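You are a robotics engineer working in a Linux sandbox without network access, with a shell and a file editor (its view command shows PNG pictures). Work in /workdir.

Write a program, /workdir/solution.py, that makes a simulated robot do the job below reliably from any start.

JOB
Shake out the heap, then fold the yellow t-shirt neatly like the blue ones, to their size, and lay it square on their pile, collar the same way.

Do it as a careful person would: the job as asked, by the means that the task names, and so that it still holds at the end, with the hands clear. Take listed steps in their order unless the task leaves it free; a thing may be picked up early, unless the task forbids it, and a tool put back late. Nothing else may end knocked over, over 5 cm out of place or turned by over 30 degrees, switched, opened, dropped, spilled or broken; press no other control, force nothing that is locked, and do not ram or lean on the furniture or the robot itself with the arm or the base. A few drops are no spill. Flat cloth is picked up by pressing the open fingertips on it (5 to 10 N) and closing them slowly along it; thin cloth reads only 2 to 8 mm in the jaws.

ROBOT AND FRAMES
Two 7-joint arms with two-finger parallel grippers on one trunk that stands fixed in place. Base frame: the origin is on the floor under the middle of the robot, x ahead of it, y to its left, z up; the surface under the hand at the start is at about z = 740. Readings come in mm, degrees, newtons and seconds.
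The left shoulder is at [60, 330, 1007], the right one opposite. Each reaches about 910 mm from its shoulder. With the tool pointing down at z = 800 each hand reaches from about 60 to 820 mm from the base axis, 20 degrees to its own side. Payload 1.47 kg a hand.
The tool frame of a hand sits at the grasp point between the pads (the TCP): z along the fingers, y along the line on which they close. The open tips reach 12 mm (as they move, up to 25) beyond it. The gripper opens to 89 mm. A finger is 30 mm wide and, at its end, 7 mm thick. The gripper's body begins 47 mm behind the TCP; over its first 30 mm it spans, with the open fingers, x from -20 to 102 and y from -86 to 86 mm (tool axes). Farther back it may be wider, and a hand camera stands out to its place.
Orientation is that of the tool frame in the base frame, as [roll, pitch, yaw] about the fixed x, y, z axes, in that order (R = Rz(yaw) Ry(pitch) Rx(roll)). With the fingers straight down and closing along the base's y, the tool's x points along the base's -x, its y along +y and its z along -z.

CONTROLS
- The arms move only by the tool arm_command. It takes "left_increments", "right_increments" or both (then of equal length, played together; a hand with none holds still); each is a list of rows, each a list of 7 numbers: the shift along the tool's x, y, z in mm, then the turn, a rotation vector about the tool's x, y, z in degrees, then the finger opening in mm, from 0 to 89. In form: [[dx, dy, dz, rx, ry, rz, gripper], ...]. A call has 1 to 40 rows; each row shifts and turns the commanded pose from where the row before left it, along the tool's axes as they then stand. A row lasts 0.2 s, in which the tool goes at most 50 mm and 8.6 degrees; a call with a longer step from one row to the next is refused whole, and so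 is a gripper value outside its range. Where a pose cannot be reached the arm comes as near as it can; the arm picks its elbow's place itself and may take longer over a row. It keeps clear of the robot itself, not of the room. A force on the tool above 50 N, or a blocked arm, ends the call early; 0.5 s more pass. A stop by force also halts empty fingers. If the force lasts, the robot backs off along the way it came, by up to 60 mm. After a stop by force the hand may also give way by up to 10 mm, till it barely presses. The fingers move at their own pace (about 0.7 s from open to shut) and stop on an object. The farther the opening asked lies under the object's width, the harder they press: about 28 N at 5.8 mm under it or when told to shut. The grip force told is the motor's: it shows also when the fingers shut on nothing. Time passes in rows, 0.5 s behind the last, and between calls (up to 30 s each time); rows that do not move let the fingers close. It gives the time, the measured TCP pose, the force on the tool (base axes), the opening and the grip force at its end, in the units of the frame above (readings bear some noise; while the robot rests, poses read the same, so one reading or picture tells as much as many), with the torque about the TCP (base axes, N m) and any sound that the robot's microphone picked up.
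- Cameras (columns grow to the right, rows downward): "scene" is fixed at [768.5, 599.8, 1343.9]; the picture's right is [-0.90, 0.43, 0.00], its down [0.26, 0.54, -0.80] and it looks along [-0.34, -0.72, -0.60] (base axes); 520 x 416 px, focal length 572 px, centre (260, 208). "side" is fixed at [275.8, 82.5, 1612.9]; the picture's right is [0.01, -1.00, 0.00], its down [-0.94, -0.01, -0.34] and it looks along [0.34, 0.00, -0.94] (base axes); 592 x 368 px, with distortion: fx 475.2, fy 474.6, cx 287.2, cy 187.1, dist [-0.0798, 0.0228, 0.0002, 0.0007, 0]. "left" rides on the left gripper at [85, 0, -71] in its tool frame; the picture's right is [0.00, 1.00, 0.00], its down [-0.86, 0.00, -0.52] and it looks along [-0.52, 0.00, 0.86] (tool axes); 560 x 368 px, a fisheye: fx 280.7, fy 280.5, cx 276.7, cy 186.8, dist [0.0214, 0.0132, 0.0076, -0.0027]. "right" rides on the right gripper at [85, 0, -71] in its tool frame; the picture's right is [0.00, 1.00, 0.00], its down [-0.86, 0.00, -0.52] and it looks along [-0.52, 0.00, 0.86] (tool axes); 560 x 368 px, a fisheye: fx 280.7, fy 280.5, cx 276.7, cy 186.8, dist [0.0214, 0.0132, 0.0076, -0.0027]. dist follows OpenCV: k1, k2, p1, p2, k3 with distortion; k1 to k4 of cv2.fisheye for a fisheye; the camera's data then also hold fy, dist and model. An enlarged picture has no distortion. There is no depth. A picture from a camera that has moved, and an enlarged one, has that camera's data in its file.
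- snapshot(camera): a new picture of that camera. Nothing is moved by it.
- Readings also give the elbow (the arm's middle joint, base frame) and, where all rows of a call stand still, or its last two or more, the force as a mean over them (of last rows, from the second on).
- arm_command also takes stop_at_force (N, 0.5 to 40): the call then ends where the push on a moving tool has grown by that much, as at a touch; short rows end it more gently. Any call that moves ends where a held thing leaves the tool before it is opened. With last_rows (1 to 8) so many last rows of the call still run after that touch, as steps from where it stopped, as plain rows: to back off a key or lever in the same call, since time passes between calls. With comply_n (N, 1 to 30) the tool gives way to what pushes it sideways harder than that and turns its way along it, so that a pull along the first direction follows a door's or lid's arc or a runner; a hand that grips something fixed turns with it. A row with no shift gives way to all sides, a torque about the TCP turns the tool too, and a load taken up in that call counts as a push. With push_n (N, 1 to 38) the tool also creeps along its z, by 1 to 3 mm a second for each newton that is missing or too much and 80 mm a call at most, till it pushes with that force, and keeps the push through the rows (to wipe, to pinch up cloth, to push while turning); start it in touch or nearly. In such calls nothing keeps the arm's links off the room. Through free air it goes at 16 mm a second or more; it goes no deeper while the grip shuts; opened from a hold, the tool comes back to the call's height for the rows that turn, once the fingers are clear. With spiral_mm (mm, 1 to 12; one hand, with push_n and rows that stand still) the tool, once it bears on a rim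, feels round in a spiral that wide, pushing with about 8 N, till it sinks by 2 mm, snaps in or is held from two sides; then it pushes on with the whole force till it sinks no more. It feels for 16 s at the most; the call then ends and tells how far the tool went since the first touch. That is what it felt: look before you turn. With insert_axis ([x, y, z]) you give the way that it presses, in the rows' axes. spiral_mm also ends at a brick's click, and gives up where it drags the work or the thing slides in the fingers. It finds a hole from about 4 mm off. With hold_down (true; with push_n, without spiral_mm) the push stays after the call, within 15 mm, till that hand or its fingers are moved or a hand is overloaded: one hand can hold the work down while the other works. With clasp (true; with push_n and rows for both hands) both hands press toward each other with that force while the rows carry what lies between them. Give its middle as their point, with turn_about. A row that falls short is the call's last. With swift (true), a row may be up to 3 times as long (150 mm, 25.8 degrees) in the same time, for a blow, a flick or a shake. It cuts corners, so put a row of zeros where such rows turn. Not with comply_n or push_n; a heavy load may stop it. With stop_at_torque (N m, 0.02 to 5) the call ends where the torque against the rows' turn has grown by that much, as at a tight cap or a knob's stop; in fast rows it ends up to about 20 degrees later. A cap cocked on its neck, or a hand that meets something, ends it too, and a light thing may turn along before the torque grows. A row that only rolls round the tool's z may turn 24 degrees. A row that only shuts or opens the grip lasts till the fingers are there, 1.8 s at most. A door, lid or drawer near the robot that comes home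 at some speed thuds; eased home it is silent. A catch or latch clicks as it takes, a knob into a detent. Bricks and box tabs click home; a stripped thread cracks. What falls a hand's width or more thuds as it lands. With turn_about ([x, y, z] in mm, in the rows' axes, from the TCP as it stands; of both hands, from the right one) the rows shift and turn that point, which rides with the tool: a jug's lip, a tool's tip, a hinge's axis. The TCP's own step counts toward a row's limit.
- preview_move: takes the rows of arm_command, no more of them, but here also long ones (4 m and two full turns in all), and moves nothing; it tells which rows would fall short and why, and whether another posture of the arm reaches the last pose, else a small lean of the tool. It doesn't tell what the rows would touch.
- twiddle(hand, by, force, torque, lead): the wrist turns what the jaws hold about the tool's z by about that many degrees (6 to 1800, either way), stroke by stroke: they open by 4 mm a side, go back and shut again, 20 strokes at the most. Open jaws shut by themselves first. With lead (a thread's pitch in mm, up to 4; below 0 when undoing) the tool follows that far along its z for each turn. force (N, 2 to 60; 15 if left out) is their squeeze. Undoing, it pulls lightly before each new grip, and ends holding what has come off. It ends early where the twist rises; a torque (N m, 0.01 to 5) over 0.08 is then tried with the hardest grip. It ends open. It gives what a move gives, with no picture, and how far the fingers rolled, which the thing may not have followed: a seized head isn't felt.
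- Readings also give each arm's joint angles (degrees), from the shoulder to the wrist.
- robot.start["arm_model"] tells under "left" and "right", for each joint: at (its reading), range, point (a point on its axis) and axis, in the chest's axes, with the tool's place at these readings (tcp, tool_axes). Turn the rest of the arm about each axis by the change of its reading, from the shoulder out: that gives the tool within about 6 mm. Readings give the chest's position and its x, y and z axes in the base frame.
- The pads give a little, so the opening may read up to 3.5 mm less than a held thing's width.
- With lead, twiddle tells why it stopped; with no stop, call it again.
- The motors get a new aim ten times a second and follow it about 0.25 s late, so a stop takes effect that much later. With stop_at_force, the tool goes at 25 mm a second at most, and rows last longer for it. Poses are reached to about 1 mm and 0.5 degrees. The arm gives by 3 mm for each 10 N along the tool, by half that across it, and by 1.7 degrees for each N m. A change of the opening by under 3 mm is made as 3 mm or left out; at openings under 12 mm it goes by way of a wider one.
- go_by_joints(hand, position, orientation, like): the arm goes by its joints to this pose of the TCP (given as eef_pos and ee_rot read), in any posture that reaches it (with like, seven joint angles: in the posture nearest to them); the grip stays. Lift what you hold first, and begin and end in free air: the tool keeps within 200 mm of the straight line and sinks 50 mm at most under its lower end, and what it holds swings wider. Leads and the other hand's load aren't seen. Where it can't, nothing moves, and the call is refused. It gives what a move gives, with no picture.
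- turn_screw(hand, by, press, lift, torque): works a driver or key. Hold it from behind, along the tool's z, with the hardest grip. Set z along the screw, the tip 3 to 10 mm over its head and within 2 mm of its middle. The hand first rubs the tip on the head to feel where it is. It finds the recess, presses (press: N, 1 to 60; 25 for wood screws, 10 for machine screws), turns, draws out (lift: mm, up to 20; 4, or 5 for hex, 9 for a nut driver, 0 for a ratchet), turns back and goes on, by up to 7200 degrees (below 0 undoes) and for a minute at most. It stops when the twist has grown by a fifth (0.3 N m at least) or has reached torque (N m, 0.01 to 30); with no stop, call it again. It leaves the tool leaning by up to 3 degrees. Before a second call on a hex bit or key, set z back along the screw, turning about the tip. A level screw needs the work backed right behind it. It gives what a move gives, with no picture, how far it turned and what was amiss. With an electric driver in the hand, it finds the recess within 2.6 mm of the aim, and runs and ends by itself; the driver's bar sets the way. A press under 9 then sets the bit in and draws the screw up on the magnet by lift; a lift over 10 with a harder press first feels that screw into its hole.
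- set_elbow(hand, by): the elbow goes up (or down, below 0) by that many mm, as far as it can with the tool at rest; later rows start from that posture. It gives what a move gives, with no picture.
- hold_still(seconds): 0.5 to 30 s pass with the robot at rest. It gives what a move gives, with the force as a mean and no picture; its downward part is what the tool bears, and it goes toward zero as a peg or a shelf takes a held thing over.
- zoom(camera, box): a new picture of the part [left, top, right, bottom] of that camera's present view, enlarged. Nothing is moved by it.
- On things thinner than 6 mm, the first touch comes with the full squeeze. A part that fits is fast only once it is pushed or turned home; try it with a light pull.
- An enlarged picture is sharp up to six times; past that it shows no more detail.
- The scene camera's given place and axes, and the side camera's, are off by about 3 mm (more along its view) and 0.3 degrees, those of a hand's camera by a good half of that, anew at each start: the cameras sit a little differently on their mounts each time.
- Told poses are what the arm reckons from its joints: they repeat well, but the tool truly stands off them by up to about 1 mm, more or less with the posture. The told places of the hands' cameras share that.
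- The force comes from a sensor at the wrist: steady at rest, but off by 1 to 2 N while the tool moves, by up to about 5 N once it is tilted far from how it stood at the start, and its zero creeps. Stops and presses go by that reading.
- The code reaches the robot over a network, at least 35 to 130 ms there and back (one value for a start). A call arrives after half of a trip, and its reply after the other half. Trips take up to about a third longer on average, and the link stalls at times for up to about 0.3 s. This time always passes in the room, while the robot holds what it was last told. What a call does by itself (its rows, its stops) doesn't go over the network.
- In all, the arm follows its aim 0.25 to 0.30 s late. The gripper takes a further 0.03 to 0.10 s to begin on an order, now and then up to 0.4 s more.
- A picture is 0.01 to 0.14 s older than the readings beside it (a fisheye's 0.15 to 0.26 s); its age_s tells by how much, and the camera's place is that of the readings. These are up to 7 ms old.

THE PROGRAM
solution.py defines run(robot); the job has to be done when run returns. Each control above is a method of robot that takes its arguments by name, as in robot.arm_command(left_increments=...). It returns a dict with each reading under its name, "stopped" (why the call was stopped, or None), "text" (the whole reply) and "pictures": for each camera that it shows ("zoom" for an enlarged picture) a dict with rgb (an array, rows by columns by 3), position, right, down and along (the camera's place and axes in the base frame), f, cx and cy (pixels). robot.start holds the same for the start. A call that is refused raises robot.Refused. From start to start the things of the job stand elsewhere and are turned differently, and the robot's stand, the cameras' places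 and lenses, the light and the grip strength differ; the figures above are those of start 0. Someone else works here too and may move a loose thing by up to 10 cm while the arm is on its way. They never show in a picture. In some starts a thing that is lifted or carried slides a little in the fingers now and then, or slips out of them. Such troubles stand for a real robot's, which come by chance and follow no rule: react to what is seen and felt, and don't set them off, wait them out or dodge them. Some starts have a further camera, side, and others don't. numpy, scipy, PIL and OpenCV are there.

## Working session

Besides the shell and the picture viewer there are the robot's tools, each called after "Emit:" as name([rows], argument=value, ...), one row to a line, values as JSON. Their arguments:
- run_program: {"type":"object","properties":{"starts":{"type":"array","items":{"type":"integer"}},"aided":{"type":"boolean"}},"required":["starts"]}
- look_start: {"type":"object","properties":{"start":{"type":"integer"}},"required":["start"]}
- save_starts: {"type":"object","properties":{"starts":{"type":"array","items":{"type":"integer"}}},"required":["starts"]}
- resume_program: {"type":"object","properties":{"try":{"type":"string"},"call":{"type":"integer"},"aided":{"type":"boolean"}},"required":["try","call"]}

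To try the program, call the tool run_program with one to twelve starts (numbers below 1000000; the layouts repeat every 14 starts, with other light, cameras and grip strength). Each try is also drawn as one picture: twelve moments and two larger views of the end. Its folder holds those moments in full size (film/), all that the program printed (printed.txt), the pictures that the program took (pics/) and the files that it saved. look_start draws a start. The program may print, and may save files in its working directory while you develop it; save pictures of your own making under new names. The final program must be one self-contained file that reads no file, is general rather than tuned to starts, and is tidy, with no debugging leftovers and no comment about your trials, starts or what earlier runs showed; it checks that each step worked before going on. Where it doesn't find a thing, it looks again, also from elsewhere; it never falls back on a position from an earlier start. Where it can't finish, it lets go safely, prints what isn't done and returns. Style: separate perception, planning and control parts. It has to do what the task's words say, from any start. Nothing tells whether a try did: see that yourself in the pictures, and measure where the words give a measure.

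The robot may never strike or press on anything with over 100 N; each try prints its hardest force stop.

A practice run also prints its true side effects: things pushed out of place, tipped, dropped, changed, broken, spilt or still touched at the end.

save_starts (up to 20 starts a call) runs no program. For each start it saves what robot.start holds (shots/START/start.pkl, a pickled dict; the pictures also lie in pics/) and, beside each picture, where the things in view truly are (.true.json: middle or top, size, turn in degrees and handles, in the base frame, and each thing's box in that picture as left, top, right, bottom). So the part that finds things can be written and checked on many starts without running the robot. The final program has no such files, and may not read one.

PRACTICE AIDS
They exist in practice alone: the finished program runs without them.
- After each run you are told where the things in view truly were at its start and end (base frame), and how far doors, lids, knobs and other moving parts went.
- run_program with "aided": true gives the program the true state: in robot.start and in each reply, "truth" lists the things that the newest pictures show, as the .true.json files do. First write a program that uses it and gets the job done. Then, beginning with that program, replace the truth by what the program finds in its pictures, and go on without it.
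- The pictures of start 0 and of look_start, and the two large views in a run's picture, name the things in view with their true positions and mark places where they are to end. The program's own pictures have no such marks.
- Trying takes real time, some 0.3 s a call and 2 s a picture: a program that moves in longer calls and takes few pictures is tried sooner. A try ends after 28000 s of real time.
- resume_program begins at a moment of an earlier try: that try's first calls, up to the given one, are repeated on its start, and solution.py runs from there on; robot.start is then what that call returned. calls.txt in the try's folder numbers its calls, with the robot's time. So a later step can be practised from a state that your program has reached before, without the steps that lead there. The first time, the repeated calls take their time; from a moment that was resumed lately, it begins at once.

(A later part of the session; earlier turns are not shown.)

View /workdir/tmp/m2.jpg

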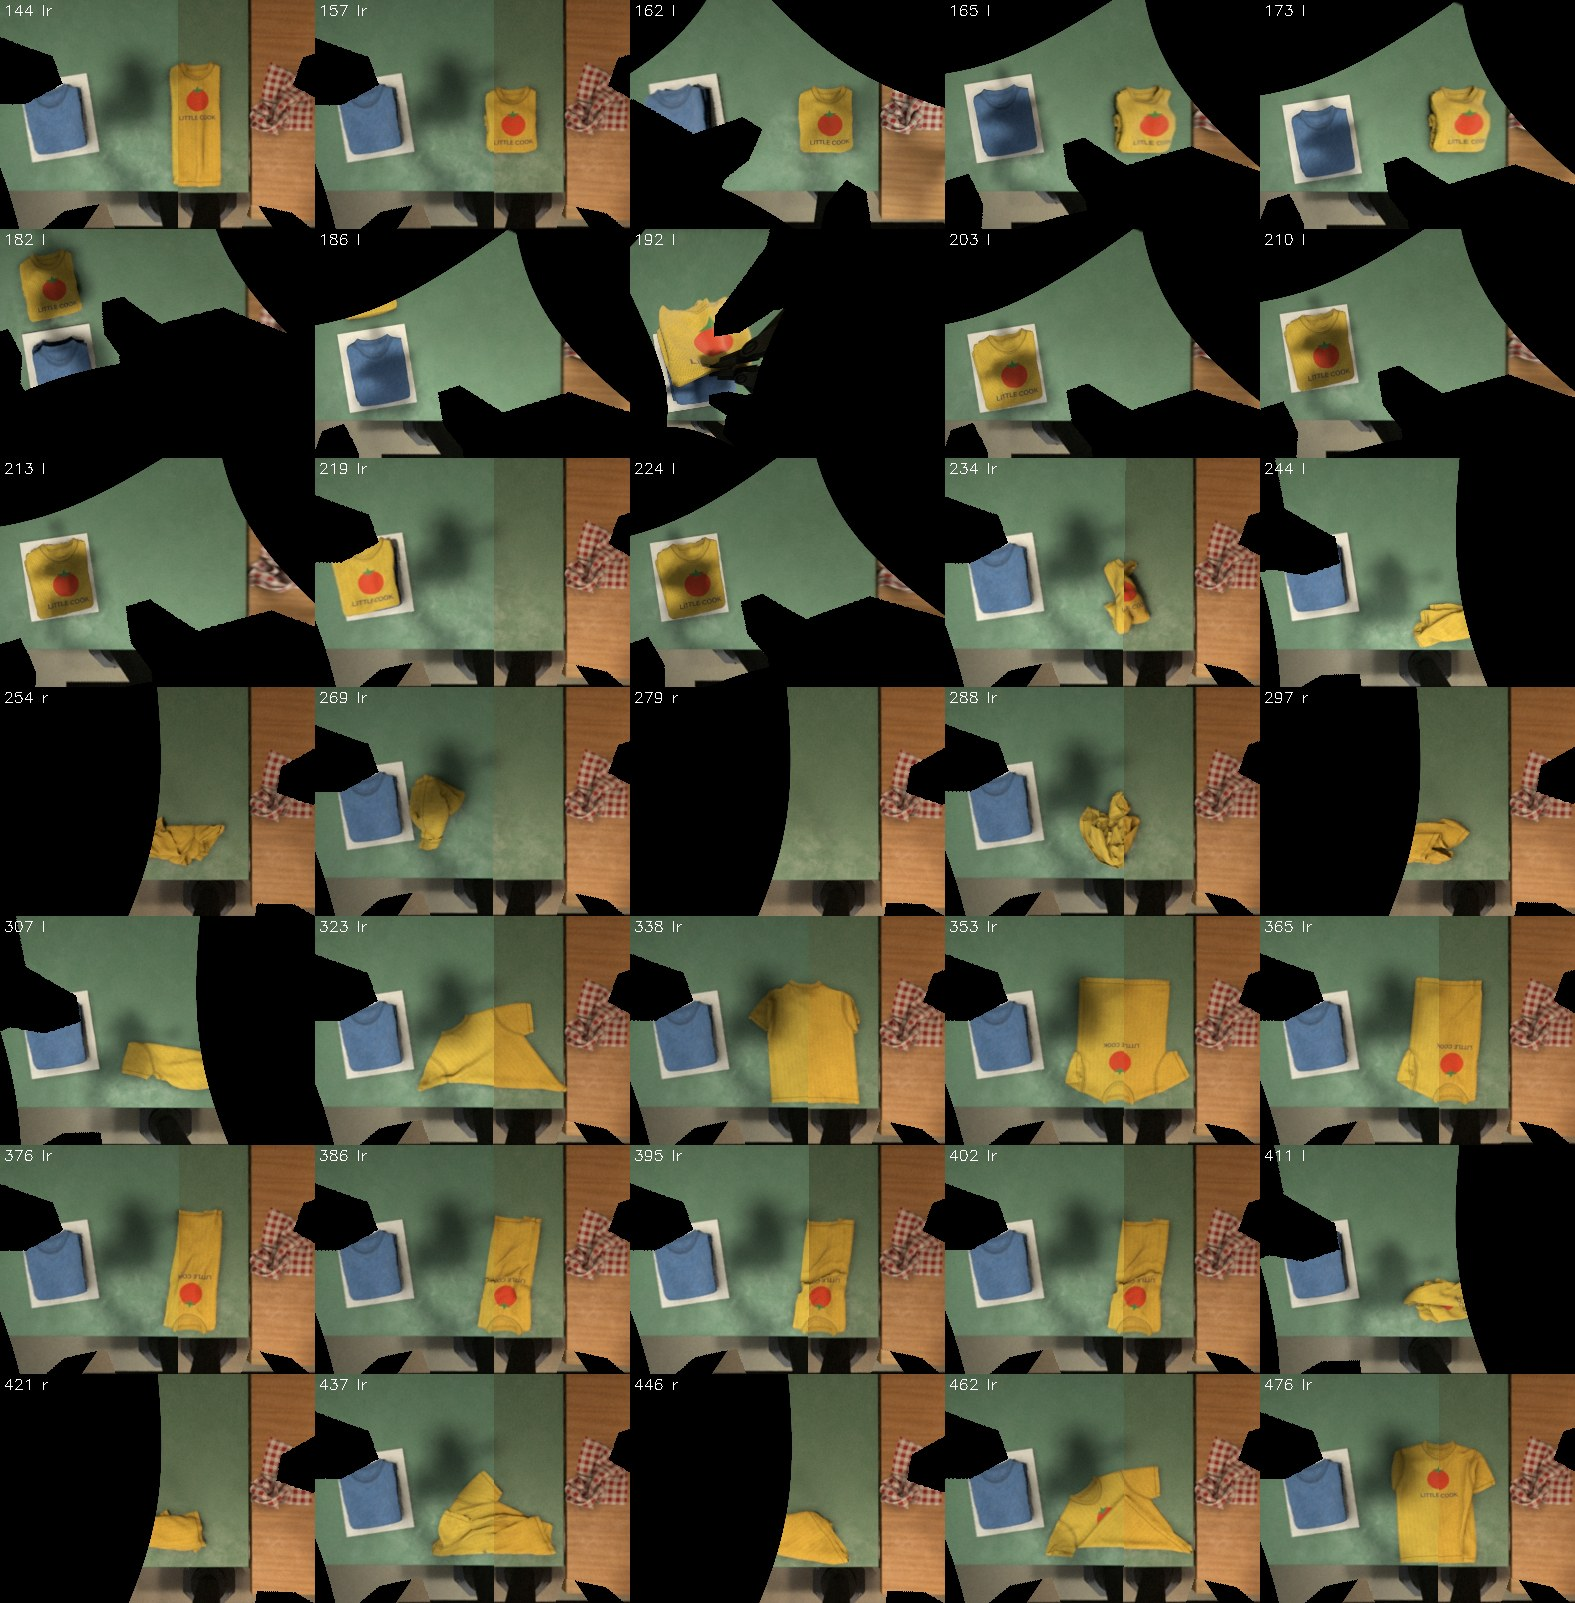

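```bash
cd /workdir; cmp solution.py runs/028_start247/solution.py && echo "same as tested"; grep -nE "open\(|imwrite|pickle|truth|\.json|import " solution.py; python -m py_compile solution.py && echo compiles; for s in $(seq 236 247); do echo -n "$s:$(grep -c setback runs/028_start$s/printed.txt) "; done
```

```text
same as tested
9:from collections import namedtuple
11:import cv2
12:import numpy as np
13:from scipy import ndimage
14:from scipy.spatial import cKDTree
15:from scipy.spatial.transform import Rotation
compiles
236:6 237:0 238:1 239:0 240:0 241:0 242:0 243:2 244:2 245:0 246:0 247:1 
```

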